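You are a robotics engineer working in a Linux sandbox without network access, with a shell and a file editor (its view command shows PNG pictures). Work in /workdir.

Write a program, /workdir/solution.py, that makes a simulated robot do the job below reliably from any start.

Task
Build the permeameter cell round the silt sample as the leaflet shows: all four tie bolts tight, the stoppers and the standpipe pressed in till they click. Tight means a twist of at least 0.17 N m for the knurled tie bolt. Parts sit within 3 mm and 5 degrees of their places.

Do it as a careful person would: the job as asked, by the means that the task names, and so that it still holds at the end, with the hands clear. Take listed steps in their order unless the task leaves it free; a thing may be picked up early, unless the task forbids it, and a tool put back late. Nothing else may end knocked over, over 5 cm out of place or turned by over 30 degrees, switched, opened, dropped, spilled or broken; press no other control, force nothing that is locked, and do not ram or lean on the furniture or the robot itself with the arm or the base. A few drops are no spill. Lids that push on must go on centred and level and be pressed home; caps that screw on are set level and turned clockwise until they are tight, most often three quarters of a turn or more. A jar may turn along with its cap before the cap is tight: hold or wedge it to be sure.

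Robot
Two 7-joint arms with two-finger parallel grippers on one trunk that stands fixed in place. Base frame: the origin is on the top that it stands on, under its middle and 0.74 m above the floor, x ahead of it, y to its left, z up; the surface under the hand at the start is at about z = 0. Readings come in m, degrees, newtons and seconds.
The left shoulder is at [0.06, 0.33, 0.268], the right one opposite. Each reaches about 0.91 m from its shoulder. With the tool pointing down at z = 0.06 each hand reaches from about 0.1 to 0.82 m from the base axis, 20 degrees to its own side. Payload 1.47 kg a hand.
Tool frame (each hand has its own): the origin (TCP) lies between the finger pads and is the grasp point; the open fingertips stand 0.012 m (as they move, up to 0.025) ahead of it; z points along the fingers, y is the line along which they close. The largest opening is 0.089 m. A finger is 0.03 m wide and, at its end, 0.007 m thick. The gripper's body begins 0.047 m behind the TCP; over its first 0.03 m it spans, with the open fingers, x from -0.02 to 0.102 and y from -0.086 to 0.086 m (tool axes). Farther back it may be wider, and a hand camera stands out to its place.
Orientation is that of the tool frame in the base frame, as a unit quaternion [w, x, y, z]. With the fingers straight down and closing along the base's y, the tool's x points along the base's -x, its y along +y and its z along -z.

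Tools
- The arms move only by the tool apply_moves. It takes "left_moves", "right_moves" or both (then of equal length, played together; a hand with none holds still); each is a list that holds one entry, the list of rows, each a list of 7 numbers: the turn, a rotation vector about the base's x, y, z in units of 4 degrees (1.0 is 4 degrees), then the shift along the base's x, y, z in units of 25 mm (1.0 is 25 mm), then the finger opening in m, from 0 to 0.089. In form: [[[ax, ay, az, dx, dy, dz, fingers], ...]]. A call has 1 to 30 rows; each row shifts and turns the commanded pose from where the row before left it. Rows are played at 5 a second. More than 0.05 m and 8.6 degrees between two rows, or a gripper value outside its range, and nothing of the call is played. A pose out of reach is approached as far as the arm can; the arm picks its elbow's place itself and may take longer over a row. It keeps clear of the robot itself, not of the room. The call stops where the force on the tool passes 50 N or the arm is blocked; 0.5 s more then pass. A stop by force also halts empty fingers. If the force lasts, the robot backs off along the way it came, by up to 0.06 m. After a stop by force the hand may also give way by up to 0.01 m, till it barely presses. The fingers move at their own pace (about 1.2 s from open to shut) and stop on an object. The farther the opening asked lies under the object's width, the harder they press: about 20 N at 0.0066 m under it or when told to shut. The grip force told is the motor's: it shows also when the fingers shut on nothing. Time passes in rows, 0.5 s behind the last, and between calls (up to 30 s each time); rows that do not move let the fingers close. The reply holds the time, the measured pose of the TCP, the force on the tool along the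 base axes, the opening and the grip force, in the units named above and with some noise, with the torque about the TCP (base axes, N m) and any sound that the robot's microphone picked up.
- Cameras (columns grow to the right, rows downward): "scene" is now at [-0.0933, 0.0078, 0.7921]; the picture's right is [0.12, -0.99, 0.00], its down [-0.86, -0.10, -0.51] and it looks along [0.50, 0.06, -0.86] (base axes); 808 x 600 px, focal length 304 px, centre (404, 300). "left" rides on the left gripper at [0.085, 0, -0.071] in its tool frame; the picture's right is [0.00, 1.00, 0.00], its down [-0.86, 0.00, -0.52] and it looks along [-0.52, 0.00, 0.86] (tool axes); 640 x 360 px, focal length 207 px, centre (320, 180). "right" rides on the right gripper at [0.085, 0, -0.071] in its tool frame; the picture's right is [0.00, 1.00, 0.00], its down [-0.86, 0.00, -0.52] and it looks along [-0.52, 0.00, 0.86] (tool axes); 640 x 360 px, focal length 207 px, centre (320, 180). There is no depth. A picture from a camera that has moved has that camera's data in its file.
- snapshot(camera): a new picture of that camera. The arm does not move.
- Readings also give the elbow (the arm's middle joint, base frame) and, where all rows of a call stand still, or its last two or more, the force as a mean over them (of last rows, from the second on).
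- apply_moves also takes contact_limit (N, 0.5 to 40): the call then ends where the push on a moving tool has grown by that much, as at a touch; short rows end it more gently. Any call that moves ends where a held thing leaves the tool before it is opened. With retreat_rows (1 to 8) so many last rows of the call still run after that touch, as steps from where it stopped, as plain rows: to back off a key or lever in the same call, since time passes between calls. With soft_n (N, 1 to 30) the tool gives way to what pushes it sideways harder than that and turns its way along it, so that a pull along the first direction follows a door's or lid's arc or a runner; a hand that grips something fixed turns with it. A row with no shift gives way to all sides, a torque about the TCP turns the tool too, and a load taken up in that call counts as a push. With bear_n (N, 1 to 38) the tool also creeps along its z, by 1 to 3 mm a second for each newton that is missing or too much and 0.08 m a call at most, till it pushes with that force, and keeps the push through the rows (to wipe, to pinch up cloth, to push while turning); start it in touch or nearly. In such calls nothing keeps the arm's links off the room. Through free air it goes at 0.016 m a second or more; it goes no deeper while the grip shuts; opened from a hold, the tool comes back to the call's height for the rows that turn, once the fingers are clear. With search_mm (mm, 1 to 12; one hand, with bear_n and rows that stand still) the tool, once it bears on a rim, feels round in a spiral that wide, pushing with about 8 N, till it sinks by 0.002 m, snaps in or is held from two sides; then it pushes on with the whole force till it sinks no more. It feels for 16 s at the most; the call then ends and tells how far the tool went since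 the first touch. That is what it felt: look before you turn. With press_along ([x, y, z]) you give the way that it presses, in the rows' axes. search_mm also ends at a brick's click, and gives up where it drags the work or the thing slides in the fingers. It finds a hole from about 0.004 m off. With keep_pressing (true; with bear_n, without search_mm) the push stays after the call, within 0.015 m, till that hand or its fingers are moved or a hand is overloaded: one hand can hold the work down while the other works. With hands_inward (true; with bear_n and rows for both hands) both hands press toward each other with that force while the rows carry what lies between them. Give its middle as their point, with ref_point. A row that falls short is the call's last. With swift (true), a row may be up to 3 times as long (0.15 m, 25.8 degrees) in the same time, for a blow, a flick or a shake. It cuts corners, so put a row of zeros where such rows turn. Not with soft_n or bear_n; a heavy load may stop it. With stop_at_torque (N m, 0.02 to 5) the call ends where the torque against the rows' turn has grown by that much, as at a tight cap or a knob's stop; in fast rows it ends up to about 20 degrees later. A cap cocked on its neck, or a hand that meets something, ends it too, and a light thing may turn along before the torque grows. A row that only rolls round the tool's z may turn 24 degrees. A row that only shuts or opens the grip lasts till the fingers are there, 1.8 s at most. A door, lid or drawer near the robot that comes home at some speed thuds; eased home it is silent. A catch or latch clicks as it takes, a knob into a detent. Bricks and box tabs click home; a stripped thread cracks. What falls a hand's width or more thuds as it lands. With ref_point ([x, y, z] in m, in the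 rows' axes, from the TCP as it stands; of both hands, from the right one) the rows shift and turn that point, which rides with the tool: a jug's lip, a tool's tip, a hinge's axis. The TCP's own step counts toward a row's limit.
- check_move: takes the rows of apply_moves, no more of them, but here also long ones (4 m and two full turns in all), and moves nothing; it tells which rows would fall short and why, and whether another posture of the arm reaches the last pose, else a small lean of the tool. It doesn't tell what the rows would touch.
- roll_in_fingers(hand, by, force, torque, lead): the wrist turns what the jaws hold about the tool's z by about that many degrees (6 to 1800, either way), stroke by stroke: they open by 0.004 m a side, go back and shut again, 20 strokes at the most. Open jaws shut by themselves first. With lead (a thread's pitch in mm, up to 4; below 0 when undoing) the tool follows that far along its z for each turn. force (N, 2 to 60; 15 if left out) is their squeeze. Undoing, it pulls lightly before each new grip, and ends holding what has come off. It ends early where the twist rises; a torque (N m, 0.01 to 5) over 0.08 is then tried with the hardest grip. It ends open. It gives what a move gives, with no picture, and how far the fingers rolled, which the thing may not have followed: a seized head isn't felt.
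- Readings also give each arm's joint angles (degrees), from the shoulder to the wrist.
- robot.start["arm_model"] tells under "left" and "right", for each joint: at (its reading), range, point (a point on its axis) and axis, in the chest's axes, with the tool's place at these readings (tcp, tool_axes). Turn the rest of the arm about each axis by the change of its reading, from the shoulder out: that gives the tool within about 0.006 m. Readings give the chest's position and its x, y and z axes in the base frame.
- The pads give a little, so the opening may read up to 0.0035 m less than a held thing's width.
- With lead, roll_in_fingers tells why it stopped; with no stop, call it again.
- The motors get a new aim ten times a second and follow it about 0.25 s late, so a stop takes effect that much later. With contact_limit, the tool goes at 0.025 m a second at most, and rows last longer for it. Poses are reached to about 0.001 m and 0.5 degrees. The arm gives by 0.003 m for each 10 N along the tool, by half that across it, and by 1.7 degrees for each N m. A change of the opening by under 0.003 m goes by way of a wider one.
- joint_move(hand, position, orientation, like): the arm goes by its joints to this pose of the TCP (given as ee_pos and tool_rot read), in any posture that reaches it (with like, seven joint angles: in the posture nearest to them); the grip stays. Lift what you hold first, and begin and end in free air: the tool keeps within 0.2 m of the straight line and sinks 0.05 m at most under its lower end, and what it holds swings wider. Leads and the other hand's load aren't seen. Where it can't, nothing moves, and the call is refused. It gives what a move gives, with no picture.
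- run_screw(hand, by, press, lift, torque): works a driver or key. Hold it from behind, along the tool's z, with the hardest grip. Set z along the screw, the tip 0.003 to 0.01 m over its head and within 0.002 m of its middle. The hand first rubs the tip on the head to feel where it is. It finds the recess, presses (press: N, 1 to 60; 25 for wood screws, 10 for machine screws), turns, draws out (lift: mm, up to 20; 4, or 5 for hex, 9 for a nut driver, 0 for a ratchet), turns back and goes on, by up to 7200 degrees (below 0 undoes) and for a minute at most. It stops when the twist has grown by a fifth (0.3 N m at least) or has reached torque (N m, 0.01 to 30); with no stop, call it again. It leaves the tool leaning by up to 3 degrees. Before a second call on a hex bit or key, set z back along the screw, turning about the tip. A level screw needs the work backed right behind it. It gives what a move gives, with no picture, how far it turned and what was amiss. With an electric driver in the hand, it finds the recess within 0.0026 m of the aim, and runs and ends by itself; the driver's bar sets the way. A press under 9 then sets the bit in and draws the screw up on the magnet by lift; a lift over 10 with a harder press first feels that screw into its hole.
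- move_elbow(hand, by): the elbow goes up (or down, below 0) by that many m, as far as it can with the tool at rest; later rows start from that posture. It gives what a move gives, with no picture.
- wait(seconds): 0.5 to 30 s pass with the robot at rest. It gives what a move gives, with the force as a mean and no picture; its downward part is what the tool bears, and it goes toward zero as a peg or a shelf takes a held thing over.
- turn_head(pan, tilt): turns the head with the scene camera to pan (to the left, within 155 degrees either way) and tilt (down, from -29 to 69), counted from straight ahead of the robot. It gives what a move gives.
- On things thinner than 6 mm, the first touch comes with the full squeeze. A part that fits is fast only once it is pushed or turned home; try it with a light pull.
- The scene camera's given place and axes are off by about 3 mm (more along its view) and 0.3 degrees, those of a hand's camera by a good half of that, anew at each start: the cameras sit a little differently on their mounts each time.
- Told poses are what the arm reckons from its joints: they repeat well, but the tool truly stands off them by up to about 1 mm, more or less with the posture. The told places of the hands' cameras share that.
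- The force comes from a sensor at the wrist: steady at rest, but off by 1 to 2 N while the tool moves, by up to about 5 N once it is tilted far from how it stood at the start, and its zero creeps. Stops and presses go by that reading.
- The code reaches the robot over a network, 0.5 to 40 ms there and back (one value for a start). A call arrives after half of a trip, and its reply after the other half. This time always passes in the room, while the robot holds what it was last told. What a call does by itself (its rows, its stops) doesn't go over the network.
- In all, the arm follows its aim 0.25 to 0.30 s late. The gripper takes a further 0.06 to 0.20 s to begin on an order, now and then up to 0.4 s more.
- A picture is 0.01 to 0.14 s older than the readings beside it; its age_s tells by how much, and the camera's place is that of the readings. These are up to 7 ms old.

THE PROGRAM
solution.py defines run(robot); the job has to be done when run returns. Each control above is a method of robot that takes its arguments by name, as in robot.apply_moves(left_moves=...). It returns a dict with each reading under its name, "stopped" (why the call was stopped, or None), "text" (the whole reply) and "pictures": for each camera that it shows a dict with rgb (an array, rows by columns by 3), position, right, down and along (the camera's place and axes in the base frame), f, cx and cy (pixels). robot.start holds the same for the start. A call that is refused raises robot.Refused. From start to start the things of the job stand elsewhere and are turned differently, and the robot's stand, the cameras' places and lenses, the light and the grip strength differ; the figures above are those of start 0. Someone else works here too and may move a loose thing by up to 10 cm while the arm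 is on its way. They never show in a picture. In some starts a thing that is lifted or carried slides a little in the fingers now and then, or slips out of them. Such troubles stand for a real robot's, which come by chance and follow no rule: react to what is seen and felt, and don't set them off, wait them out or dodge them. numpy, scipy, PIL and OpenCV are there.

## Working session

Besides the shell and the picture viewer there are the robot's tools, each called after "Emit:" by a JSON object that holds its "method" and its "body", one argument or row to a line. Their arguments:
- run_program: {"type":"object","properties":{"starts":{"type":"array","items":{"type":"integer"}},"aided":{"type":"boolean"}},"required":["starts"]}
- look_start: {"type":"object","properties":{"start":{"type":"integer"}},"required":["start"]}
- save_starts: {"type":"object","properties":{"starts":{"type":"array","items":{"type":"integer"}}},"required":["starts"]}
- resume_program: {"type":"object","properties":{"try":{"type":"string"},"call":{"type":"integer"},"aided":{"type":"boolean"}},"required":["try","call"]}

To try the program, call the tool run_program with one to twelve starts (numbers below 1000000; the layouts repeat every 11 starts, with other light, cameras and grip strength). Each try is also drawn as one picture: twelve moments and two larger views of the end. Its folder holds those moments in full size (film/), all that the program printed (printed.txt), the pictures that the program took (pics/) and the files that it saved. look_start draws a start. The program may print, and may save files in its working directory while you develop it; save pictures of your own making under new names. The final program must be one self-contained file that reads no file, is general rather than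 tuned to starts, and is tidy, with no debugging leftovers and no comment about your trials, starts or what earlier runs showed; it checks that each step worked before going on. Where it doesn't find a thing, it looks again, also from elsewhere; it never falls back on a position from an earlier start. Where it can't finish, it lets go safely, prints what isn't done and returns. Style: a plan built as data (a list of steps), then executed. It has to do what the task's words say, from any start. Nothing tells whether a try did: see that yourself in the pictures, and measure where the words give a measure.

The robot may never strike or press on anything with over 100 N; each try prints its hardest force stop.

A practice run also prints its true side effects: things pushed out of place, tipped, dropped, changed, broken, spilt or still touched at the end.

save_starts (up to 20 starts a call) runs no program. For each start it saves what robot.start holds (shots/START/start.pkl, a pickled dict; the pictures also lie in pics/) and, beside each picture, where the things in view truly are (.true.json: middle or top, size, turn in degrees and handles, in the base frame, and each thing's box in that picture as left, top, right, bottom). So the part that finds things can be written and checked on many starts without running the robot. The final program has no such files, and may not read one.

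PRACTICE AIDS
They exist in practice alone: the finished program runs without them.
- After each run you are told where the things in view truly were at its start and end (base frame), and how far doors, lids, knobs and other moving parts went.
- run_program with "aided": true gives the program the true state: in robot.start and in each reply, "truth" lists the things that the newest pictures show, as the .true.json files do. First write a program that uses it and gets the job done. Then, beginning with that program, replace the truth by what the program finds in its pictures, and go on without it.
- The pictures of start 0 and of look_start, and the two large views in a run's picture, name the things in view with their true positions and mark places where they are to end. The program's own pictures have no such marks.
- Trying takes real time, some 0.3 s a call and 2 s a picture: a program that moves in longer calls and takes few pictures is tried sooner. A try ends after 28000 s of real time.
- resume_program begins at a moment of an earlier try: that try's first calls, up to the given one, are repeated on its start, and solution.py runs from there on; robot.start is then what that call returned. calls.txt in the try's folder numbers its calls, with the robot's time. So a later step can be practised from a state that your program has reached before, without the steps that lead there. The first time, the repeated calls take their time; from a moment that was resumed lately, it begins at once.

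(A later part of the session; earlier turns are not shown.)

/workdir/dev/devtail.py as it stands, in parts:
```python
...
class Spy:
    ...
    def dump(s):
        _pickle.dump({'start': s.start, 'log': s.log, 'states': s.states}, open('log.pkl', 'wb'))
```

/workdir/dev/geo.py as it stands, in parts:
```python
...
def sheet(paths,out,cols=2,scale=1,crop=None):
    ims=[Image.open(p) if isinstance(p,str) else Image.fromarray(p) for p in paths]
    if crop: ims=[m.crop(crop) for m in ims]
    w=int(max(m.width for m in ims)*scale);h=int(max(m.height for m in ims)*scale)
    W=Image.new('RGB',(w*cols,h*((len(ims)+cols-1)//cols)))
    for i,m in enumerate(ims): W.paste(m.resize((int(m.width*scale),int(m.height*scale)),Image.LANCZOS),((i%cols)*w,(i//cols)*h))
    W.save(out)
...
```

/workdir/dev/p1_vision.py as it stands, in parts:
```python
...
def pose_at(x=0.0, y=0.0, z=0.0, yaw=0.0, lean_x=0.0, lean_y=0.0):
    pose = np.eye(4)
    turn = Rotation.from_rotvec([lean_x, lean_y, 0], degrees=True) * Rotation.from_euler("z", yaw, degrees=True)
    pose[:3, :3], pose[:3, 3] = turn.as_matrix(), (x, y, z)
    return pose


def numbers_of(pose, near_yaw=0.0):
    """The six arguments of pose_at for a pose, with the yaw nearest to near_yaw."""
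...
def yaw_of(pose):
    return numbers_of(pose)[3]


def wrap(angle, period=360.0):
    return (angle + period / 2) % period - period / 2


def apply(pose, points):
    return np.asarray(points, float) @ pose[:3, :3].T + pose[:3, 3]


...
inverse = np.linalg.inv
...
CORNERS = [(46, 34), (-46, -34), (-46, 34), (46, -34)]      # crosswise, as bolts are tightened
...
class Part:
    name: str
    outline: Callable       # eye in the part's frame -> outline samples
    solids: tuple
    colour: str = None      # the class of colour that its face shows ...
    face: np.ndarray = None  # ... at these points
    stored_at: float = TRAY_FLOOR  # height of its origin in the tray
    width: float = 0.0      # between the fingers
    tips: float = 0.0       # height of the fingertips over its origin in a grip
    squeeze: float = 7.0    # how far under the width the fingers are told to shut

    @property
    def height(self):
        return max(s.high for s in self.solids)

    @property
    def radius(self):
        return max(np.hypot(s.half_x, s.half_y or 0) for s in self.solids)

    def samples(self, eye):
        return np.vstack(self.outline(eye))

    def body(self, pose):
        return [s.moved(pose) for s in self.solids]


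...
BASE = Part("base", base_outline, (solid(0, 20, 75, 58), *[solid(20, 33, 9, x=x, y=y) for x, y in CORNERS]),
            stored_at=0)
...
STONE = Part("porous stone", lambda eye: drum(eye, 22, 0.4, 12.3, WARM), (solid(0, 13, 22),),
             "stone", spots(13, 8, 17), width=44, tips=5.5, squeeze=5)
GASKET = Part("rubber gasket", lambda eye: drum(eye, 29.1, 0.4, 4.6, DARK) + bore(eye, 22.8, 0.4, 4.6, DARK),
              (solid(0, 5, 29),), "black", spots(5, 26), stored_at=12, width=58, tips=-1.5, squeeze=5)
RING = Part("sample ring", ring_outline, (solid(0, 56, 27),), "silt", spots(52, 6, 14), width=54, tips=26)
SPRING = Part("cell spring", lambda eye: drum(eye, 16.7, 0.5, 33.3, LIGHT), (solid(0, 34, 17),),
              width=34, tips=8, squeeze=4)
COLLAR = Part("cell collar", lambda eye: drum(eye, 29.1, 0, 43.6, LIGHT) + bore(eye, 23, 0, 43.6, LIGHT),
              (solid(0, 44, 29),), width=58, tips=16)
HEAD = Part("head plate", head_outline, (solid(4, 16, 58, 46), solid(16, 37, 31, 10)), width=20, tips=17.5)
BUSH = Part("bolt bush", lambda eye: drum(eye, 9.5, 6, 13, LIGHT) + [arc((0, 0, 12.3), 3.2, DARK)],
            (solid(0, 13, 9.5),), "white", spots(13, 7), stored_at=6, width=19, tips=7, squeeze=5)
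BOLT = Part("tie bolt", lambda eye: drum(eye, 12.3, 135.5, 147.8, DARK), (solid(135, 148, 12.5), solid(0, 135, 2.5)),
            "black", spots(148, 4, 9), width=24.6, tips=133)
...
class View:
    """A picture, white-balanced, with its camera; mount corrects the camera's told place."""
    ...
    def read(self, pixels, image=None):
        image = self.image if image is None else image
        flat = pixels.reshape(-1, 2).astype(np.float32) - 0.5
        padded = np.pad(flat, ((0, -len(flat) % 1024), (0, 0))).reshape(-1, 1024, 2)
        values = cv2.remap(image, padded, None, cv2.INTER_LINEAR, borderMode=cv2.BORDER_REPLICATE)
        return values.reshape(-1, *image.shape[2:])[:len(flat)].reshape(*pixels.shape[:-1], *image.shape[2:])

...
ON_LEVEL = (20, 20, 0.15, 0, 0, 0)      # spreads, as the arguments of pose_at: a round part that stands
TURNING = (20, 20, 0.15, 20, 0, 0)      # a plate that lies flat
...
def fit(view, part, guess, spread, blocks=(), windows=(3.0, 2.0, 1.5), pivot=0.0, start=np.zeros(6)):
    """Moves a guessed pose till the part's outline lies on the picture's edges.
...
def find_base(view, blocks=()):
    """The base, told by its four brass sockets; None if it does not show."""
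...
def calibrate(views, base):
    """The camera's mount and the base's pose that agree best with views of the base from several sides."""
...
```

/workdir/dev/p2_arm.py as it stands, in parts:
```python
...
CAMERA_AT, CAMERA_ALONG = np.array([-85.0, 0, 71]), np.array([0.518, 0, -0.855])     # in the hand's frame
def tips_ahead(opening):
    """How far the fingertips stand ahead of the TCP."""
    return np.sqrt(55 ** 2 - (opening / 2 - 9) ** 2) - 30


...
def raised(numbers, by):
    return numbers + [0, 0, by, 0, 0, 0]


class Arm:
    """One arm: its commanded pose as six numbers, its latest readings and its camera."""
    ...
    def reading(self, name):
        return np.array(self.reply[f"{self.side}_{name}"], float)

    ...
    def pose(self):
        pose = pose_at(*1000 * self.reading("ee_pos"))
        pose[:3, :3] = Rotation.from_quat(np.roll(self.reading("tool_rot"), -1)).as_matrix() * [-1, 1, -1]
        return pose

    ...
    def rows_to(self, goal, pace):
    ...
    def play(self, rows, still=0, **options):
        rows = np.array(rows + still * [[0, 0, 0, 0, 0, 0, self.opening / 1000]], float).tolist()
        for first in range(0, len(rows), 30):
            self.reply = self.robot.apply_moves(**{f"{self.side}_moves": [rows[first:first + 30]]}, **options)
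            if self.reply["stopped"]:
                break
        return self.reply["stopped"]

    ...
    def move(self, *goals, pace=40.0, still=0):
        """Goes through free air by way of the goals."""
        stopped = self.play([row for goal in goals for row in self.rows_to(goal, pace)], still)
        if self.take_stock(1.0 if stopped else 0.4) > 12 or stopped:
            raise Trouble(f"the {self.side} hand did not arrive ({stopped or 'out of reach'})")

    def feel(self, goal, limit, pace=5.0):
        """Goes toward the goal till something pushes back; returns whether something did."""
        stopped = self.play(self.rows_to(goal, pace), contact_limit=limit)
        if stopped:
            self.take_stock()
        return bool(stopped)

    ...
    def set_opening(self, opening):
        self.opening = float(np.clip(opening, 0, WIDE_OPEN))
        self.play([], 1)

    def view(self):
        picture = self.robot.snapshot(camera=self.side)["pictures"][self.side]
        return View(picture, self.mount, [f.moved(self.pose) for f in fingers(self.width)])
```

View /tmp/s2.png

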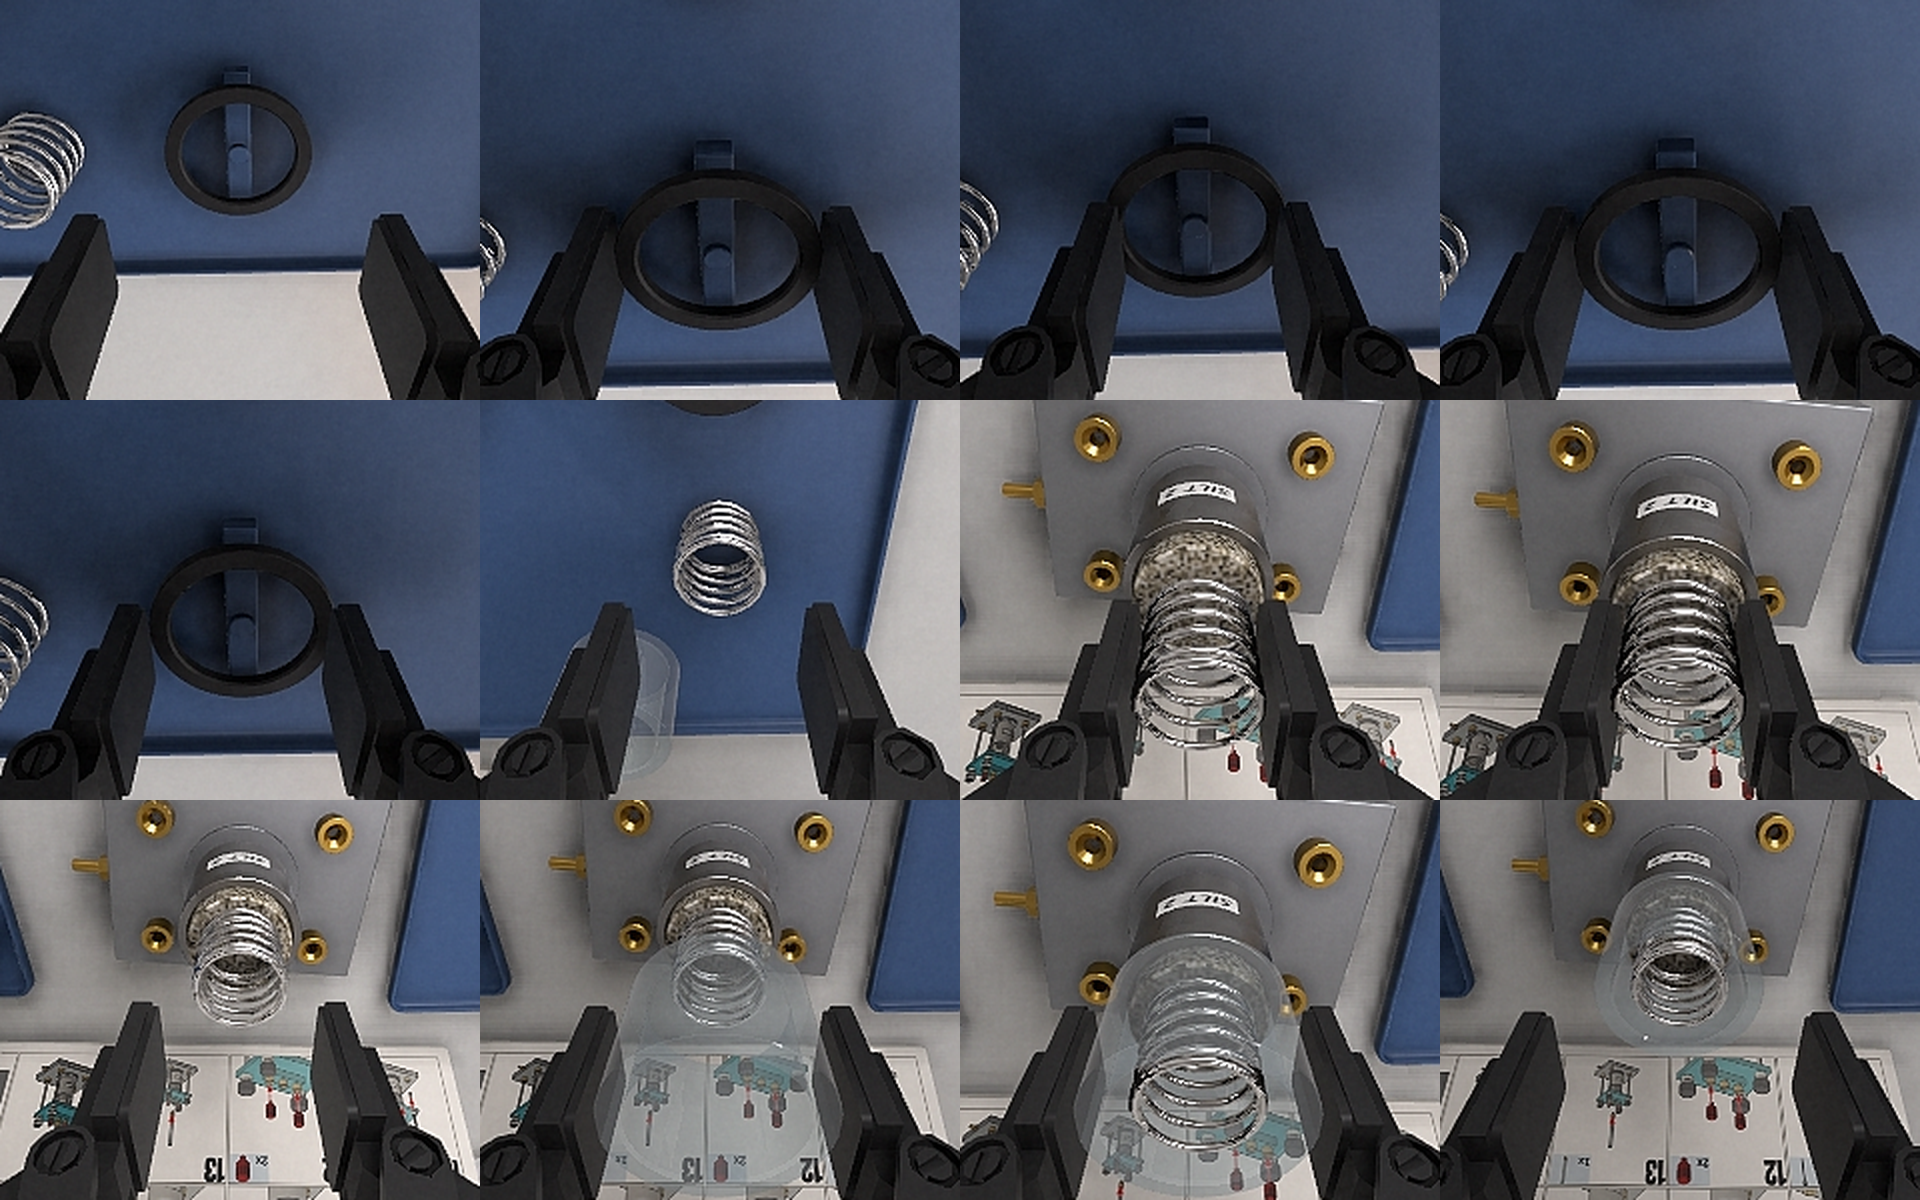

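```bash
cd /workdir/dev; python -c "
import geo,glob
fs=sorted(glob.glob('../runs/010_start4/pics/*_right.png'))
geo.sheet([sorted(glob.glob('../runs/009_start4/pics/*_right.png'))[10]]+fs[-2:],'/tmp/s2.png',cols=3,scale=4,crop=(240,160,400,290))
"
```

```text
(no output)
```

View /tmp/s2.png

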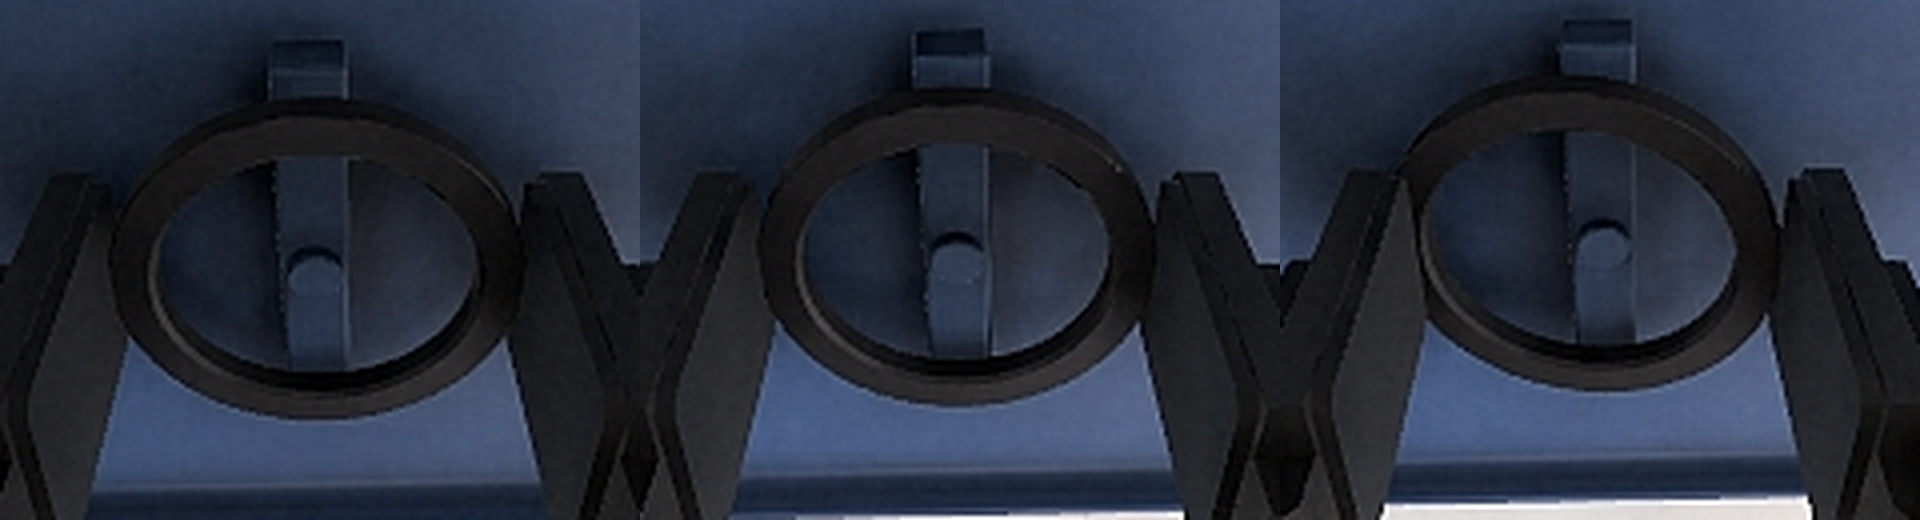

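```bash
cd /workdir/dev; cat > x2.py <<'EOF'

def run(robot):
    spy=Spy(robot)
    try: test(spy)
    finally: spy.dump()
def test(robot):
    R=Arm(robot,'right'); R.opening=72; R.home_yaw=-180; R.aim[3]=-90; R.mount=np.array([.55,.9,1.1,.18,0,0])
    def attempt(tag,tips,opening,close,width,off):
        R.set_opening(opening)
        g=np.array([513,-349.5,12+tips+tips_ahead(width),-90,0,0.])
        R.move(raised(R.aim,15)); R.move(np.array([513,-349.5,90,-90,0,0.]),still=2)
        f=fit(R.view(),GASKET,pose_at(513,-349.5,12),ON_LEVEL,windows=(6,3,2,1.5)); g[:2]=f.pose[:2,3]+[off,0]
        R.move(raised(g,25)); print(tag,numbers_of(f.pose)[:3],'touch',R.feel(g,4))
        R.set_opening(close); print('  ',round(R.height,1),R.reading('force'),R.width,R.reading('gripper_force'))
        for k in range(3):
            R.play(R.rows_to(raised(R.aim,2*(k+1)),5),3); print('  ',round(R.height,1),R.reading('force'),R.width,R.reading('gripper_force'),R.reply['stopped'])
        v=R.view(); f=fit(v,GASKET,pose_at(*g[:2]-[off,0],18),(5,5,8,0,5,5),windows=(8,5,3,2,1.5)); print('  now',numbers_of(f.pose),f.match)
        if R.reading('gripper_force')>2: R.feel(raised(g,0.3),3)
        R.set_opening(opening)
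    attempt('deep',-6.5,72,53,58,0)
    attempt('deepshut',-6.5,72,0,58,0)
    attempt('wall',-2,14,3,9,25)
    attempt('wall shut',2,14,0,9,25)
EOF
cat p1_vision.py p2_arm.py devtail.py x2.py > ../solution.py
```

```text
(no output)
```

Emit:
{"method": "resume_program", "body": {
  "try": "009_start4",
  "call": 24,
  "aided": true
}}

```text
start 4: the program ran to its end; ended at 101 s after 50 calls; force stops 0; side effects: none; picture: runs/011_start4/film.png
truly, at the start (base frame, m): permeameter base middle [0.405, -0.064, 0.017], turned 85.0 degrees; porous stone middle [0.588, -0.244, 0.011], turned 91.0 degrees; rubber gasket middle [0.51, -0.246, 0.015], turned 91.0 degrees; sample ring middle [0.428, -0.248, 0.032], turned 91.0 degrees; porous stone middle [0.591, -0.348, 0.011], turned 91.0 degrees; rubber gasket middle [0.513, -0.35, 0.015], turned 91.0 degrees; cell spring middle [0.431, -0.352, 0.021], turned 91.0 degrees; cell collar middle [0.352, -0.302, 0.026], turned 91.0 degrees; cell head plate middle [0.585, 0.193, 0.023], turned 90.0 degrees; bolt bush middle [0.495, 0.112, 0.013], turned 90.0 degrees; bolt bush middle [0.495, 0.166, 0.013], turned 90.0 degrees; bolt bush middle [0.494, 0.22, 0.013], turned 90.0 degrees; bolt bush middle [0.494, 0.274, 0.013], turned 90.0 degrees; knurled tie bolt middle [0.361, 0.111, 0.078], turned 90.0 degrees; knurled tie bolt middle [0.361, 0.165, 0.078], turned 90.0 degrees; knurled tie bolt middle [0.36, 0.219, 0.078], turned 90.0 degrees
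truly, at the end (base frame, m): permeameter base middle [0.405, -0.064, 0.017], turned 85.0 degrees; porous stone middle [0.589, -0.244, 0.011], turned 92.0 degrees; rubber gasket middle [0.511, -0.246, 0.015], turned 92.0 degrees; sample ring middle [0.429, -0.248, 0.032], turned 92.0 degrees; porous stone middle [0.404, -0.075, 0.028], turned 92.0 degrees; rubber gasket middle [0.536, -0.349, 0.012], turned 75.0 degrees; cell spring middle [0.432, -0.352, 0.021], turned 92.0 degrees; cell collar middle [0.353, -0.303, 0.026], turned 92.0 degrees; cell head plate middle [0.585, 0.193, 0.023], turned 90.0 degrees; bolt bush middle [0.495, 0.112, 0.013], turned 90.0 degrees; bolt bush middle [0.495, 0.166, 0.013], turned 90.0 degrees; bolt bush middle [0.494, 0.22, 0.013], turned 90.0 degrees; bolt bush middle [0.494, 0.274, 0.013], turned 90.0 degrees; knurled tie bolt middle [0.361, 0.111, 0.078], turned 90.0 degrees; knurled tie bolt middle [0.361, 0.165, 0.078], turned 90.0 degrees; knurled tie bolt middle [0.36, 0.219, 0.078], turned 90.0 degrees
deep [ 512.95 -349.57   11.94] touch False
   26.5 [-0.1  0.1  0.5] 57.6 13.7
   28.5 [ 0.2 -0.1  0.2] 56.099999999999994 7.2 stopped in row 4 (right hand): the held thing left the tool; the commanded pose is now the measured one
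   32.2 [-0.1  0.1  0.1] 60.699999999999996 1.3 stopped in row 4 (right hand): the held thing left the tool; the commanded pose is now the measured one
   39.7 [-0.5  0.   3.1] 50.8 1.2 None
  now [ 514.71 -349.96   11.36    0.     -0.36   -0.26] 0.8734256432919774
deepshut [ 514.59 -349.55   11.92] touch False
   26.5 [-0.3  0.4  0.4] 57.6 27.7
   28.2 [ 0.3 -0.1  0. ] 56.800000000000004 27.9 None
   32.2 [ 0.2  0.1 -0.2] 49.5 26.3 None
   37.7 [-0.1  0.4  1.4] 7.9 27.7 stopped in row 5 (right hand): the held thing left the tool; the commanded pose is now the measured one
  now [ 516.02 -350.84    9.72    0.     -1.27   -0.23] 0.7431882671798978
wall [ 515.26 -350.89   11.99] touch False
   35.0 [ 0.4 -0.3  0.1] 2.9 0.1
   37.1 [-0.2 -0.2  0.2] 2.9 0.1 None
   41.1 [0.1 0.2 0.3] 2.9 0.0 None
   46.4 [0.2 0.  0.3] 2.9 0.0 None
  now [ 516.06 -349.24   18.4     0.     -0.56   -3.56] 0.1247462041584062
wall shut [ 511.61 -350.64   12.  ] touch False
   38.5 [-0.2 -0.2  0.2] 0.0 22.9
   40.5 [ 0.2 -0.3  0.1] 0.0 22.0 None
   44.6 [ 0.2 -0.3  0. ] 0.0 22.5 None
   50.1 [-0.3 -0.4 -0.3] 0.0 22.3 None
  now [ 510.84 -351.51   18.88    0.      0.59    1.37] 0.09070751556643733
```

```bash
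cd /workdir/dev; python -c "
import geo,glob
fs=sorted(glob.glob('../runs/011_start4/pics/*_right.png'))
geo.sheet(fs[-8:],'/tmp/s2.png',cols=4,scale=2,crop=(200,100,440,300))
"; cut -c1-220 ../runs/011_start4/trace.txt | sed -n 1,40p
```

```text
1 t48 r apply 1  [512.7, -350.6, 87.1, 270.0, 0.2, -0.0] F [-0.3, 0.1, 0.2] Tz 0.0 w 71.9 g 0.1 
2 t49 r apply 1  [512.9, -350.7, 102.4, 270.0, 0.2, -0.0] F [-0.1, -0.1, 0.1] Tz -0.01 w 71.9 g 0.0 
3 t50 r apply 3  [512.5, -349.2, 89.7, 270.0, -0.3, -0.0] F [-0.1, 0.0, 0.0] Tz 0.0 w 71.9 g 0.1 
4 snap right pic 1
5 t51 r apply 1  [513.7, -350.0, 52.1, 269.8, 0.2, -0.2] F [0.0, -0.5, 0.4] Tz -0.02 w 71.9 g 0.1 
6 t53 r apply 6 {'contact_limit': 4} [513.5, -349.5, 26.2, 270.0, 0.2, -0.2] F [0.0, 0.1, 0.1] Tz 0.0 w 71.9 g 0.0 
7 t55 r apply 1  [513.7, -349.5, 26.5, 270.0, 0.0, -0.2] F [-0.1, 0.1, 0.5] Tz 0.0 w 57.6 g 13.7 
8 t56 r apply 4  [513.9, -349.7, 28.5, 270.0, 0.0, -0.2] F [0.2, -0.1, 0.2] Tz 0.0 w 56.1 g 7.2 stopped in row 4 (right hand): the held thing left the tool; the commanded pose is now the measured one
9 t57 r apply 4  [513.2, -349.3, 32.2, 269.9, -0.0, -0.2] F [-0.1, 0.1, 0.1] Tz 0.0 w 60.7 g 1.3 stopped in row 4 (right hand): the held thing left the tool; the commanded pose is now the measured one
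10 t59 r apply 5  [514.2, -349.6, 39.7, 269.9, -0.0, -0.3] F [-0.5, 0.0, 3.1] Tz 0.0 w 50.8 g 1.2 
11 snap right pic 2
12 t61 r apply 1  [513.2, -349.6, 38.6, 269.9, -0.0, -0.3] F [0.1, 0.2, 0.0] Tz 0.0 w 71.9 g 0.0 
13 t61 r apply 1  [513.1, -349.6, 38.6, 269.9, -0.0, -0.3] F [0.1, 0.1, 0.0] Tz 0.0 w 71.9 g 0.0 
14 t62 r apply 1  [512.7, -349.8, 53.5, 269.9, -0.1, -0.2] F [-0.2, 0.1, -0.1] Tz 0.0 w 71.9 g 0.0 
15 t63 r apply 3  [512.6, -349.2, 90.2, 270.0, 0.0, -0.0] F [0.1, 0.2, 0.2] Tz 0.0 w 71.9 g 0.0 
16 snap right pic 3
17 t64 r apply 1  [515.3, -349.7, 51.2, 270.0, 0.0, 0.2] F [-0.1, -0.6, -0.6] Tz -0.01 w 71.9 g 0.1 
18 t66 r apply 5 {'contact_limit': 4} [514.6, -349.5, 26.6, 270.0, 0.0, -0.0] F [0.0, 0.2, -0.2] Tz 0.0 w 71.9 g 0.0 
19 t68 r apply 1  [514.4, -349.6, 26.5, 270.0, 0.0, -0.0] F [-0.3, 0.4, 0.4] Tz 0.0 w 57.6 g 27.7 
20 t70 r apply 4  [514.4, -349.9, 28.2, 269.8, 0.0, -0.0] F [0.3, -0.1, 0.0] Tz 0.0 w 56.8 g 27.9 
21 t72 r apply 4  [514.3, -349.5, 32.2, 269.8, 0.0, -0.0] F [0.2, 0.1, -0.2] Tz 0.0 w 49.5 g 26.3 
22 t73 r apply 5  [513.8, -349.5, 37.7, 269.8, -0.0, -0.2] F [-0.1, 0.4, 1.4] Tz 0.0 w 7.9 g 27.7 stopped in row 5 (right hand): the held thing left the tool; the commanded pose is now the measured one
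23 snap right pic 4
24 t74 r apply 3 {'contact_limit': 3} [513.8, -349.5, 37.7, 269.8, 0.0, -0.0] F [0.2, 0.5, 0.4] Tz -0.01 w 7.9 g 28.2 stopped in row 2 (right hand): the force on the tool changed by as much as was asked; the commanded po
25 t76 r apply 1  [513.7, -349.7, 37.5, 269.8, 0.0, -0.0] F [0.1, 0.0, 0.2] Tz -0.01 w 71.9 g 0.0 
26 t77 r apply 1  [513.9, -349.8, 38.1, 269.8, 0.0, 0.2] F [-0.2, 0.2, 0.2] Tz -0.01 w 13.6 g 0.0 
27 t78 r apply 1  [513.0, -349.5, 52.4, 269.8, 0.0, 0.2] F [-0.1, -0.1, 0.2] Tz 0.0 w 13.6 g 0.0 
28 t79 r apply 3  [512.8, -349.2, 89.7, 269.8, 0.0, 0.2] F [0.0, -0.2, 0.1] Tz 0.0 w 13.6 g 0.1 
29 snap right pic 5
30 t80 r apply 2  [540.7, -351.1, 59.5, 269.8, 0.0, 0.2] F [0.0, 0.1, 0.5] Tz 0.0 w 13.6 g 0.1 
31 t82 r apply 5 {'contact_limit': 4} [540.6, -351.1, 35.4, 270.3, -0.0, 0.2] F [-1.3, 0.3, 3.1] Tz -0.01 w 13.2 g 0.0 
32 t83 r apply 1  [540.4, -351.2, 35.0, 270.3, -0.0, 0.2] F [0.4, -0.3, 0.1] Tz 0.0 w 2.9 g 0.1 
33 t84 r apply 4  [540.6, -351.3, 37.1, 270.3, -0.0, 0.2] F [-0.2, -0.2, 0.2] Tz -0.01 w 2.9 g 0.1 
34 t86 r apply 4  [540.3, -351.2, 41.1, 270.3, -0.0, 0.2] F [0.1, 0.2, 0.3] Tz 0.0 w 2.9 g 0.0 
35 t87 r apply 5  [540.2, -351.2, 46.4, 270.3, -0.0, 0.2] F [0.2, 0.0, 0.3] Tz -0.01 w 2.9 g 0.0 
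36 snap right pic 6
37 t88 r apply 1  [540.3, -351.1, 47.6, 270.3, -0.0, 0.2] F [0.1, 0.1, 0.1] Tz 0.0 w 13.6 g 0.2 
38 t89 r apply 1  [540.3, -351.1, 47.6, 270.3, -0.0, 0.2] F [0.1, -0.1, 0.1] Tz 0.0 w 13.6 g 0.1 
39 t90 r apply 1  [539.7, -350.8, 62.4, 270.3, -0.0, 0.2] F [-0.1, 0.0, 0.4] Tz -0.01 w 13.6 g 0.1 
40 t91 r apply 3  [513.6, -349.4, 90.0, 270.3, -0.0, 0.2] F [0.0, -0.2, 0.2] Tz 0.0 w 13.6 g 0.0 
```

View /tmp/s2.png

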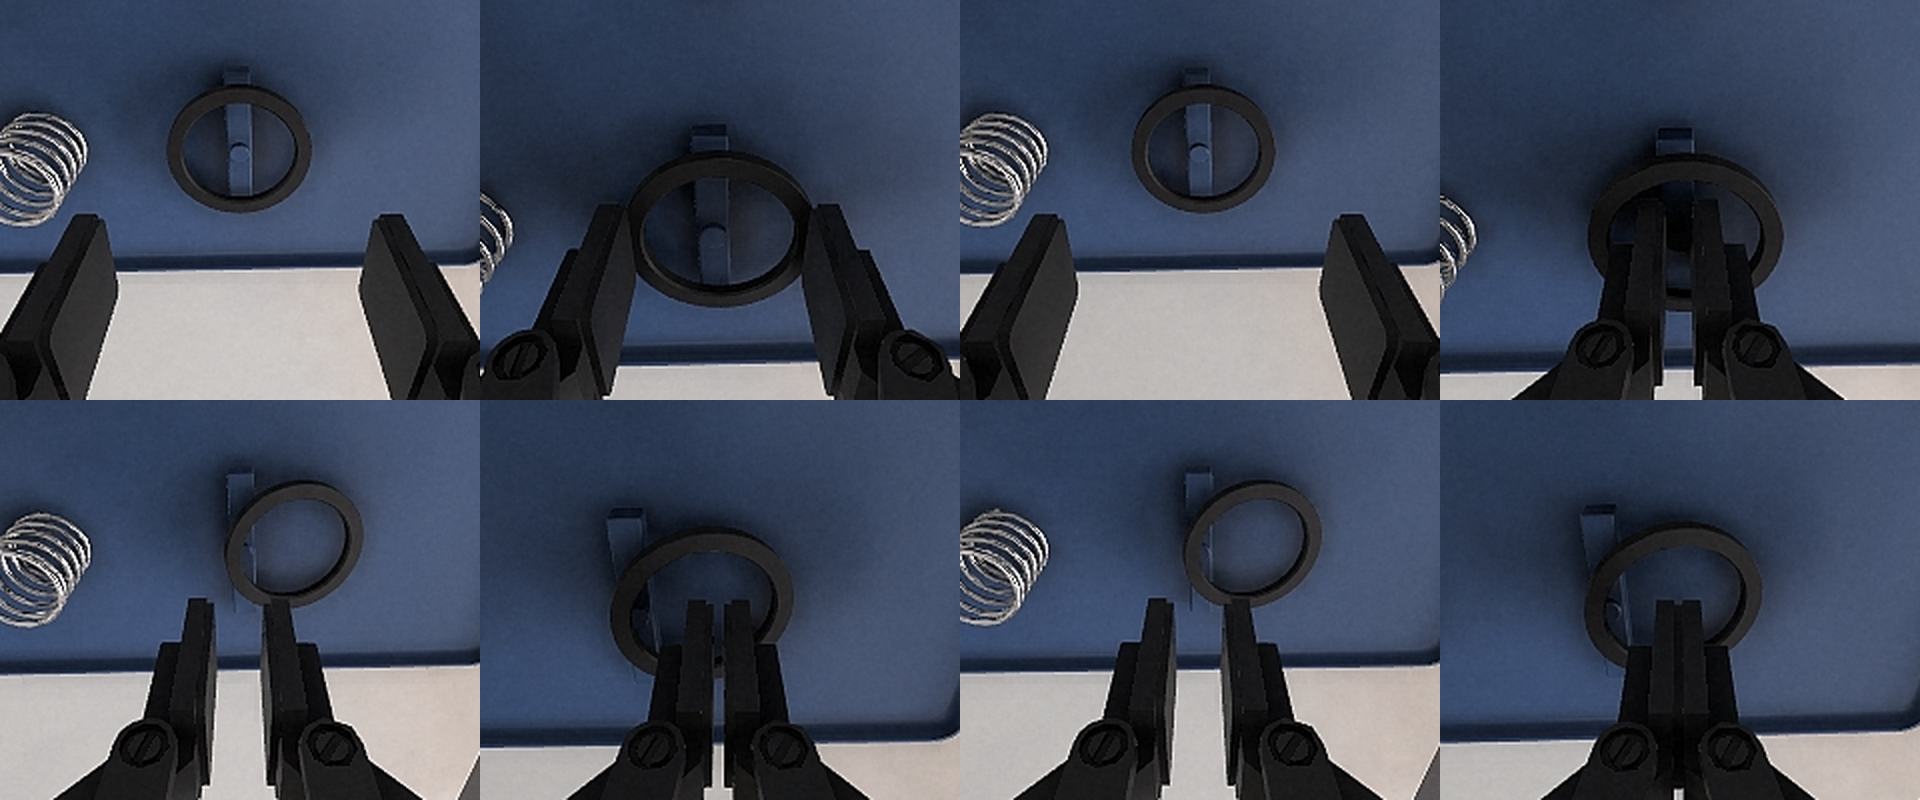

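```bash
cd /workdir/dev; cat > x2.py <<'EOF'

def run(robot):
    spy=Spy(robot)
    try: test(spy)
    finally: spy.dump()
def test(robot):
    R=Arm(robot,'right'); R.opening=72; R.home_yaw=-180; R.aim[3]=-90; R.mount=np.array([.55,.9,1.1,.18,0,0])
    def attempt(tag,tips,opening,close,width,off,wait=0,lift=3):
        g=np.array([513,-349.5,12+tips+tips_ahead(width),-90,0,0.])
        R.move(raised(R.aim,25)); R.set_opening(opening); R.move(np.array([513,-349.5,90,-90,0,0.]),still=2)
        f=fit(R.view(),GASKET,pose_at(513,-349.5,12),ON_LEVEL,windows=(6,3,2,1.5)); g[:2]=f.pose[:2,3]+[off,0]
        R.move(raised(g,25)); print(tag,numbers_of(f.pose)[:3],'touch',R.feel(g,4))
        R.set_opening(close); print('  ',round(R.height,1),R.reading('force'),R.width,R.reading('gripper_force'))
        for k in range(wait):
            R.play([],5); print('  wait',round(R.height,1),R.reading('force'),R.width,R.reading('gripper_force'),R.reply['stopped'])
        for k in range(lift):
            R.play(R.rows_to(raised(R.aim,2*(k+1)),5),3); print('  ',round(R.height,1),R.reading('force'),R.width,R.reading('gripper_force'),R.reply['stopped'])
        v=R.view(); f=fit(v,GASKET,pose_at(*g[:2]-[off,0],12+R.height-g[2]),(5,5,8,0,5,5),windows=(8,5,3,2,1.5)); print('  now',numbers_of(f.pose),f.match)
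        if R.reading('gripper_force')>2 and lift: R.feel(raised(g,0.3),3)
        R.set_opening(opening)
    attempt('wall',0,19,7,12,23)
    attempt('wall shallow',2,19,7,12,23)
    attempt('wait',-1.5,72,53,58,0,wait=4,lift=0)
EOF
cat p1_vision.py p2_arm.py devtail.py x2.py > ../solution.py
```

```text
(no output)
```

Emit:
{"method": "resume_program", "body": {
  "try": "009_start4",
  "call": 24
}}

```text
start 4: the program ran to its end; ended at 91 s after 39 calls; force stops 0; side effects: none; picture: runs/012_start4/film.png
truly, at the start (base frame, m): permeameter base middle [0.405, -0.064, 0.017], turned 85.0 degrees; porous stone middle [0.588, -0.244, 0.011], turned 91.0 degrees; rubber gasket middle [0.51, -0.246, 0.015], turned 91.0 degrees; sample ring middle [0.428, -0.248, 0.032], turned 91.0 degrees; porous stone middle [0.591, -0.348, 0.011], turned 91.0 degrees; rubber gasket middle [0.513, -0.35, 0.015], turned 91.0 degrees; cell spring middle [0.431, -0.352, 0.021], turned 91.0 degrees; cell collar middle [0.352, -0.302, 0.026], turned 91.0 degrees; cell head plate middle [0.585, 0.193, 0.023], turned 90.0 degrees; bolt bush middle [0.495, 0.112, 0.013], turned 90.0 degrees; bolt bush middle [0.495, 0.166, 0.013], turned 90.0 degrees; bolt bush middle [0.494, 0.22, 0.013], turned 90.0 degrees; bolt bush middle [0.494, 0.274, 0.013], turned 90.0 degrees; knurled tie bolt middle [0.361, 0.111, 0.078], turned 90.0 degrees; knurled tie bolt middle [0.361, 0.165, 0.078], turned 90.0 degrees; knurled tie bolt middle [0.36, 0.219, 0.078], turned 90.0 degrees
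truly, at the end (base frame, m): permeameter base middle [0.405, -0.064, 0.017], turned 85.0 degrees; porous stone middle [0.588, -0.244, 0.011], turned 91.0 degrees; rubber gasket middle [0.51, -0.246, 0.015], turned 91.0 degrees; sample ring middle [0.428, -0.248, 0.032], turned 91.0 degrees; porous stone middle [0.404, -0.075, 0.028], turned 92.0 degrees; rubber gasket middle [0.513, -0.349, 0.015], turned 91.0 degrees; cell spring middle [0.431, -0.352, 0.021], turned 91.0 degrees; cell collar middle [0.352, -0.302, 0.026], turned 91.0 degrees; cell head plate middle [0.585, 0.193, 0.023], turned 90.0 degrees; bolt bush middle [0.495, 0.112, 0.013], turned 90.0 degrees; bolt bush middle [0.495, 0.166, 0.013], turned 90.0 degrees; bolt bush middle [0.494, 0.22, 0.013], turned 90.0 degrees; bolt bush middle [0.494, 0.274, 0.013], turned 90.0 degrees; knurled tie bolt middle [0.361, 0.111, 0.078], turned 90.0 degrees; knurled tie bolt middle [0.361, 0.165, 0.078], turned 90.0 degrees; knurled tie bolt middle [0.36, 0.219, 0.078], turned 90.0 degrees
wall [ 512.94 -349.64   11.95] touch False
   36.7 [ 0.   0.  -0.1] 11.700000000000001 13.6
   38.7 [0.1 0.  0.1] 11.700000000000001 13.8 None
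   42.7 [0.1 0.2 0. ] 11.700000000000001 13.9 None
   48.5 [-0.3  0.  -0.1] 11.700000000000001 13.9 None
  now [ 512.5  -349.75   23.71    0.     -0.81    1.11] 0.9478381437228786
wall shallow [ 512.69 -349.24   11.96] touch False
   38.8 [0.2 0.  0. ] 11.700000000000001 16.1
   41.0 [ 0.   0.2 -0.1] 11.700000000000001 16.8 None
   44.9 [0.2 0.  0. ] 11.700000000000001 16.3 None
   51.1 [ 0.2  0.1 -0.2] 11.700000000000001 16.3 None
  now [ 512.42 -349.65   23.38    0.     -0.45    1.11] 0.9793074752638737
wait [ 512.61 -348.53   11.91] touch False
   31.4 [0.1 0.1 0.2] 58.1 16.1
  wait 31.4 [0.2 0.1 0.5] 58.1 16.5 None
  wait 31.4 [ 0.2 -0.1  0.2] 58.1 16.3 None
  wait 31.4 [0.2 0.  0.5] 58.1 16.3 None
  wait 31.4 [0.2 0.  0.3] 58.1 15.9 None
  now [ 512.57 -349.17   11.28    0.     -0.4     0.04] 0.8494550685265235
```

```bash
cd /workdir/dev; python - <<'EOF'
s=open('p1_vision.py').read()
s=s.replace("width=58, tips=-1.5, squeeze=5)","width=11.7, tips=2.3, squeeze=5, aside=23.1)")
s=s.replace("""    squeeze: float = 7.0    # how far under the width the fingers are told to shut
""","""    squeeze: float = 7.0    # how far under the width the fingers are told to shut
    aside: float = 0.0      # how far off its axis the part is taken
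""")
open('p1_vision.py','w').write(s)
EOF
cat > x3.py <<'EOF'

def run(robot):
    spy=Spy(robot)
    try: test(spy)
    finally: spy.dump()
def test(robot):
    R=Arm(robot,'right'); L=Arm(robot,'left')
    base=max((f for c in ('scene','left','right') if (f:=find_base(View(robot.start['pictures'][c])))),key=lambda f:f.match).pose
    def look(a,p,d,yaw):
        g=np.array([*(np.array(p)-apply(pose_at(yaw=yaw),CAMERA_AT+d*CAMERA_ALONG)),yaw,0,0]); a.move(g,still=3); return a.view()
    def park(a,s):
        a.move(np.array([*a.aim[:2],330,*a.aim[3:]]),np.array([480,base[1,3]+330*s,330,a.home_yaw,0,0]))
    park(L,1); park(R,-1)
    c=apply(base,(0,0,25))
    for a,s in ((L,1),(R,-1)):
        vs=[look(a,c,300,a.home_yaw),look(a,c,220,a.home_yaw+90),look(a,c,220,a.home_yaw-90)]
        a.mount,base=calibrate(vs,base); print(a.mount,numbers_of(base))
        if a is L: park(L,1)
    T=[t for t in robot.start['truth']] if isinstance(robot.start['truth'],list) else robot.start['truth']['things']
    def where(n,k): return np.array(sorted([t['centre'] for t in T if t['name']==n],key=lambda c:c[1])[k])*1000
    def one(A,part,p,tgt,seat,yaw,pyaw,up,high=190,side=1,over=2,ref=None,release=True):
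        grasp=part.tips+tips_ahead(part.width)
        A.opening=part.width+(14 if not part.aside else 7.5)
        top=A.aim.copy(); top[2]=max(high,top[2])
        off=lambda y:apply(pose_at(yaw=y),(0,side*part.aside,0))[:2]
        g=np.array([p[0],p[1],part.stored_at+grasp,yaw,0,0]); g[:2]+=off(yaw); t2=g.copy(); t2[2]=high
        A.move(top,t2,raised(g,55),still=2)
        v=A.view(); f=fit(v,part,pose_at(p[0],p[1],part.stored_at,90),TURNING if part is HEAD else ON_LEVEL,windows=(5,3,2,1.5)); print(part.name,'seen',numbers_of(f.pose)[:4],round(f.match,2),round(f.seen,2),'call',robot.n)
        g[:2]=f.pose[:2,3]+off(yaw)
        if part is HEAD: g[3]=yaw+wrap(yaw_of(f.pose)-yaw,180)
        A.move(raised(g,40)); t=A.feel(g,4)
        A.set_opening(part.width-part.squeeze)
        held=inverse(A.pose)@f.pose; held[1,3]=-side*part.aside; print(' touch',t,'width',A.width,'held',numbers_of(held))
        t2[:2]=g[:2]; t2[3]=g[3]
        A.move(raised(g,25),pace=10); 
        tg=np.array([tgt[0],tgt[1],seat+grasp,pyaw,0,0]); tg[:2]-=(pose_at(yaw=pyaw)@held)[:2,3]; t3=tg.copy(); t3[2]=high
        A.move(t2,t3,raised(tg,up),still=2); print(' width',A.width,A.reading('force'))
        v=A.view()
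        b=fit(v,BASE,base,TURNING,part.body(A.pose@held)); print(' base',numbers_of(b.pose)[:4],round(b.match,2),round(b.seen,2))
        h=fit(v,part,A.pose@held@pose_at(yaw=-wrap(yaw_of(held),360 if part is not HEAD else 1e-9)*(part is not HEAD)),(2,1,1,0,0,2),pivot=part.tips); print(' inhand',numbers_of(inverse(A.pose)@h.pose),round(h.match,2),round(h.seen,2))
        t=A.feel(raised(tg,-over),3); print(' touch',t,'origin z',round((A.pose@held)[2,3],1),A.reading('force'),'call',robot.n)
        if not release: return held
        A.set_opening(part.width+(10 if not part.aside else 6))
        A.move(raised(A.aim,50),pace=15,still=2)
        v=A.view(); f=fit(v,part,pose_at(*tgt[:2],seat,yaw_of(base)),(20,20,3,20*(part is HEAD),2,2)); print(' placed',numbers_of(inverse(base)@f.pose),round(f.match,2),round(f.seen,2))
        return f.pose
    def tamp(A,z):
        g=np.array([*base[:2,3],z+5+tips_ahead(49),A.aim[3],0,0]); A.opening=49
        A.move(raised(g,20)); print(' tamp',A.feel(raised(g,-3),3),round(A.height-tips_ahead(49),1)); A.move(raised(g,30))
    C=base[:2,3]; H=R.home_yaw
    one(R,STONE,where(STONE.name,0),C,21,H,H,15)
    one(R,GASKET,where(GASKET.name,0),C,24,H+90,H,18); tamp(R,24)
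    one(R,RING,where(RING.name,0),C,29,H,H,15)
    one(R,STONE,where(STONE.name,1),C,81,H,H,15)
    one(R,GASKET,where(GASKET.name,1),C,85,H+90,H,18); tamp(R,85)
    one(R,SPRING,where(SPRING.name,0),C,94,H,H,10)
    one(R,COLLAR,where(COLLAR.name,0),C,90,H,H,48)
    park(R,-1); H=L.home_yaw
    head=one(L,HEAD,where(HEAD.name,0),C,130,H+90,H+wrap(yaw_of(base)+180-H),14,high=240,over=4)
    for k,c in enumerate(CORNERS):
        one(L,BUSH,where(BUSH.name,k),apply(head,(*c,0)),139.5,H,H,14,high=240,over=4)
    one(L,BOLT,where(BOLT.name,0),apply(head,(*CORNERS[0],0)),28,H,H,133,high=350,over=8,release=False)
    L.view()
EOF
cat p1_vision.py p2_arm.py devtail.py x3.py > ../solution.py
```

```text
(no output)
```

Emit:
{"method": "run_program", "body": {
  "starts": [4],
  "aided": true
}}

```text
start 4: the program crashed; ended at 180 s after 106 calls; force stops 0; side effects: none; picture: runs/013_start4/film.png
truly, at the start (base frame, m): permeameter base middle [0.405, -0.064, 0.017], turned 85.0 degrees; porous stone middle [0.588, -0.244, 0.011], turned 91.0 degrees; rubber gasket middle [0.51, -0.246, 0.015], turned 91.0 degrees; sample ring middle [0.428, -0.248, 0.032], turned 91.0 degrees; porous stone middle [0.591, -0.348, 0.011], turned 91.0 degrees; rubber gasket middle [0.513, -0.35, 0.015], turned 91.0 degrees; cell spring middle [0.431, -0.352, 0.021], turned 91.0 degrees; cell collar middle [0.352, -0.302, 0.026], turned 91.0 degrees; cell head plate middle [0.585, 0.193, 0.023], turned 90.0 degrees; bolt bush middle [0.495, 0.112, 0.013], turned 90.0 degrees; bolt bush middle [0.495, 0.166, 0.013], turned 90.0 degrees; bolt bush middle [0.494, 0.22, 0.013], turned 90.0 degrees; bolt bush middle [0.494, 0.274, 0.013], turned 90.0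 degrees; knurled tie bolt middle [0.361, 0.111, 0.078], turned 90.0 degrees; knurled tie bolt middle [0.361, 0.165, 0.078], turned 90.0 degrees; knurled tie bolt middle [0.36, 0.219, 0.078], turned 90.0 degrees
truly, at the end (base frame, m): permeameter base middle [0.405, -0.064, 0.017], turned 85.0 degrees; porous stone middle [0.404, -0.074, 0.088], turned 91.0 degrees; rubber gasket middle [0.404, -0.075, 0.089], turned 2.0 degrees; sample ring middle [0.403, -0.075, 0.058], turned 91.0 degrees; rubber gasket middle [0.404, -0.075, 0.028], turned 2.0 degrees; cell spring middle [0.404, -0.075, 0.112], turned 91.0 degrees; cell collar middle [0.404, -0.075, 0.113], turned 91.0 degrees; cell head plate middle [0.585, 0.193, 0.023], turned 90.0 degrees; bolt bush middle [0.495, 0.112, 0.013], turned 90.0 degrees; bolt bush middle [0.495, 0.166, 0.013], turned 90.0 degrees; bolt bush middle [0.494, 0.22, 0.013], turned 90.0 degrees; bolt bush middle [0.494, 0.274, 0.013], turned 90.0 degrees; knurled tie bolt middle [0.361, 0.111, 0.078], turned 90.0 degrees; knurled tie bolt middle [0.361, 0.165, 0.078], turned 90.0 degrees; knurled tie bolt middle [0.36, 0.219, 0.078], turned 90.0 degrees; knurled tie bolt middle [0.36, 0.273, 0.078], turned 90.0 degrees
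54 0.94
 touch True origin z 30.0 [ 0.2 -0.1 -2.3] call 51
 placed [-0.05  0.57 29.76 -0.    0.7  -0.07] 0.82 1.0
porous stone seen [ 588.47 -244.08    3.98   90.  ] 1.0 1.0 call 56
 touch False width 44.0 held [  0.59  -0.   -28.82 -90.    -0.23  -0.11]
 width 44.0 [-0.2  0.1 -0.2]
 base [403.71 -74.69   0.05  84.97] 0.88 0.85
 inhand [  0.85  -0.04 -29.24  -0.    -0.23   0.74] 0.61 0.89
 touch True origin z 81.7 [0.  0.  0.5] call 63
 placed [-0.03 -0.07 80.47 -0.   -1.04  0.09] 0.72 1.0
rubber gasket seen [ 510.27 -245.48   11.96   90.  ] 0.95 0.95 call 68
 touch False width 11.700000000000001 held [   0.42  -23.1   -27.24 -180.      0.24   -0.08]
 width 11.700000000000001 [-0.1 -0.1  0.5]
 base [403.78 -74.74   0.06  84.97] 0.95 0.8
 inhand [  0.07 -23.47 -26.47  -0.     0.24  -2.31] 0.93 0.75
 touch True origin z 92.6 [ 0.4 -0.3  0.8] call 75
 placed [ 0.2  -0.25 85.07 -0.    0.23  0.05] 0.8 0.94
 tamp True 91.5
cell spring seen [ 431.   -351.75    3.98   90.  ] 0.91 1.0 call 83
 touch False width 34.1 held [  0.3   -0.   -32.22 -90.23   0.11  -0.  ]
 width 34.1 [ 0.3 -0.7  0.1]
 base [403.61 -74.59   0.05  85.01] 0.83 0.94
 inhand [  2.     0.9  -33.79  -0.     0.11  -0.43] 0.53 0.82
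 touch True origin z 94.7 [ 0.3 -0.2  0.9] call 90
 placed [-0.17  1.44 91.94 -0.    1.14 -0.26] 0.71 1.0
cell collar seen [ 351.72 -302.      3.92   90.  ] 0.87 1.0 call 95
 touch False width 58.1 held [  0.68  -0.   -37.28 -90.     0.     0.  ]
 width 58.1 [ 0.4 -0.4  0. ]
 base [403.71 -74.73   0.04  85.01] 0.89 0.95
 inhand [  0.35   0.01 -37.36   0.     0.     0.42] 0.56 0.93
 touch True origin z 90.9 [ 0.  -0.7  0.8] call 102
 placed [ 0.15 -0.4  91.4  -0.    1.   -0.37] 0.68 1.0
Traceback (most recent call last):
  File "solution.py", line 622, in run
    try: test(spy)
         ~~~~^^^^^
  File "solution.py", line 677, in test
    head=one(L,HEAD,where(HEAD.name,0),C,130,H+90,H+wrap(yaw_of(base)+180-H),14,high=240,over=4)
                    ~~~~~^^^^^^^^^^^^^
  File "solution.py", line 638, in where
    def where(n,k): return np.array(sorted([t['centre'] for t in T if t['name']==n],key=lambda c:c[1])[k])*1000
                                    ~~~~~~~~~~~~~~~~~~~~~~~~~~~~~~~~~~~~~~~~~~~~~~~~~~~~~~~~~~~~~~~~~~^^^
IndexError: list index out of range
```

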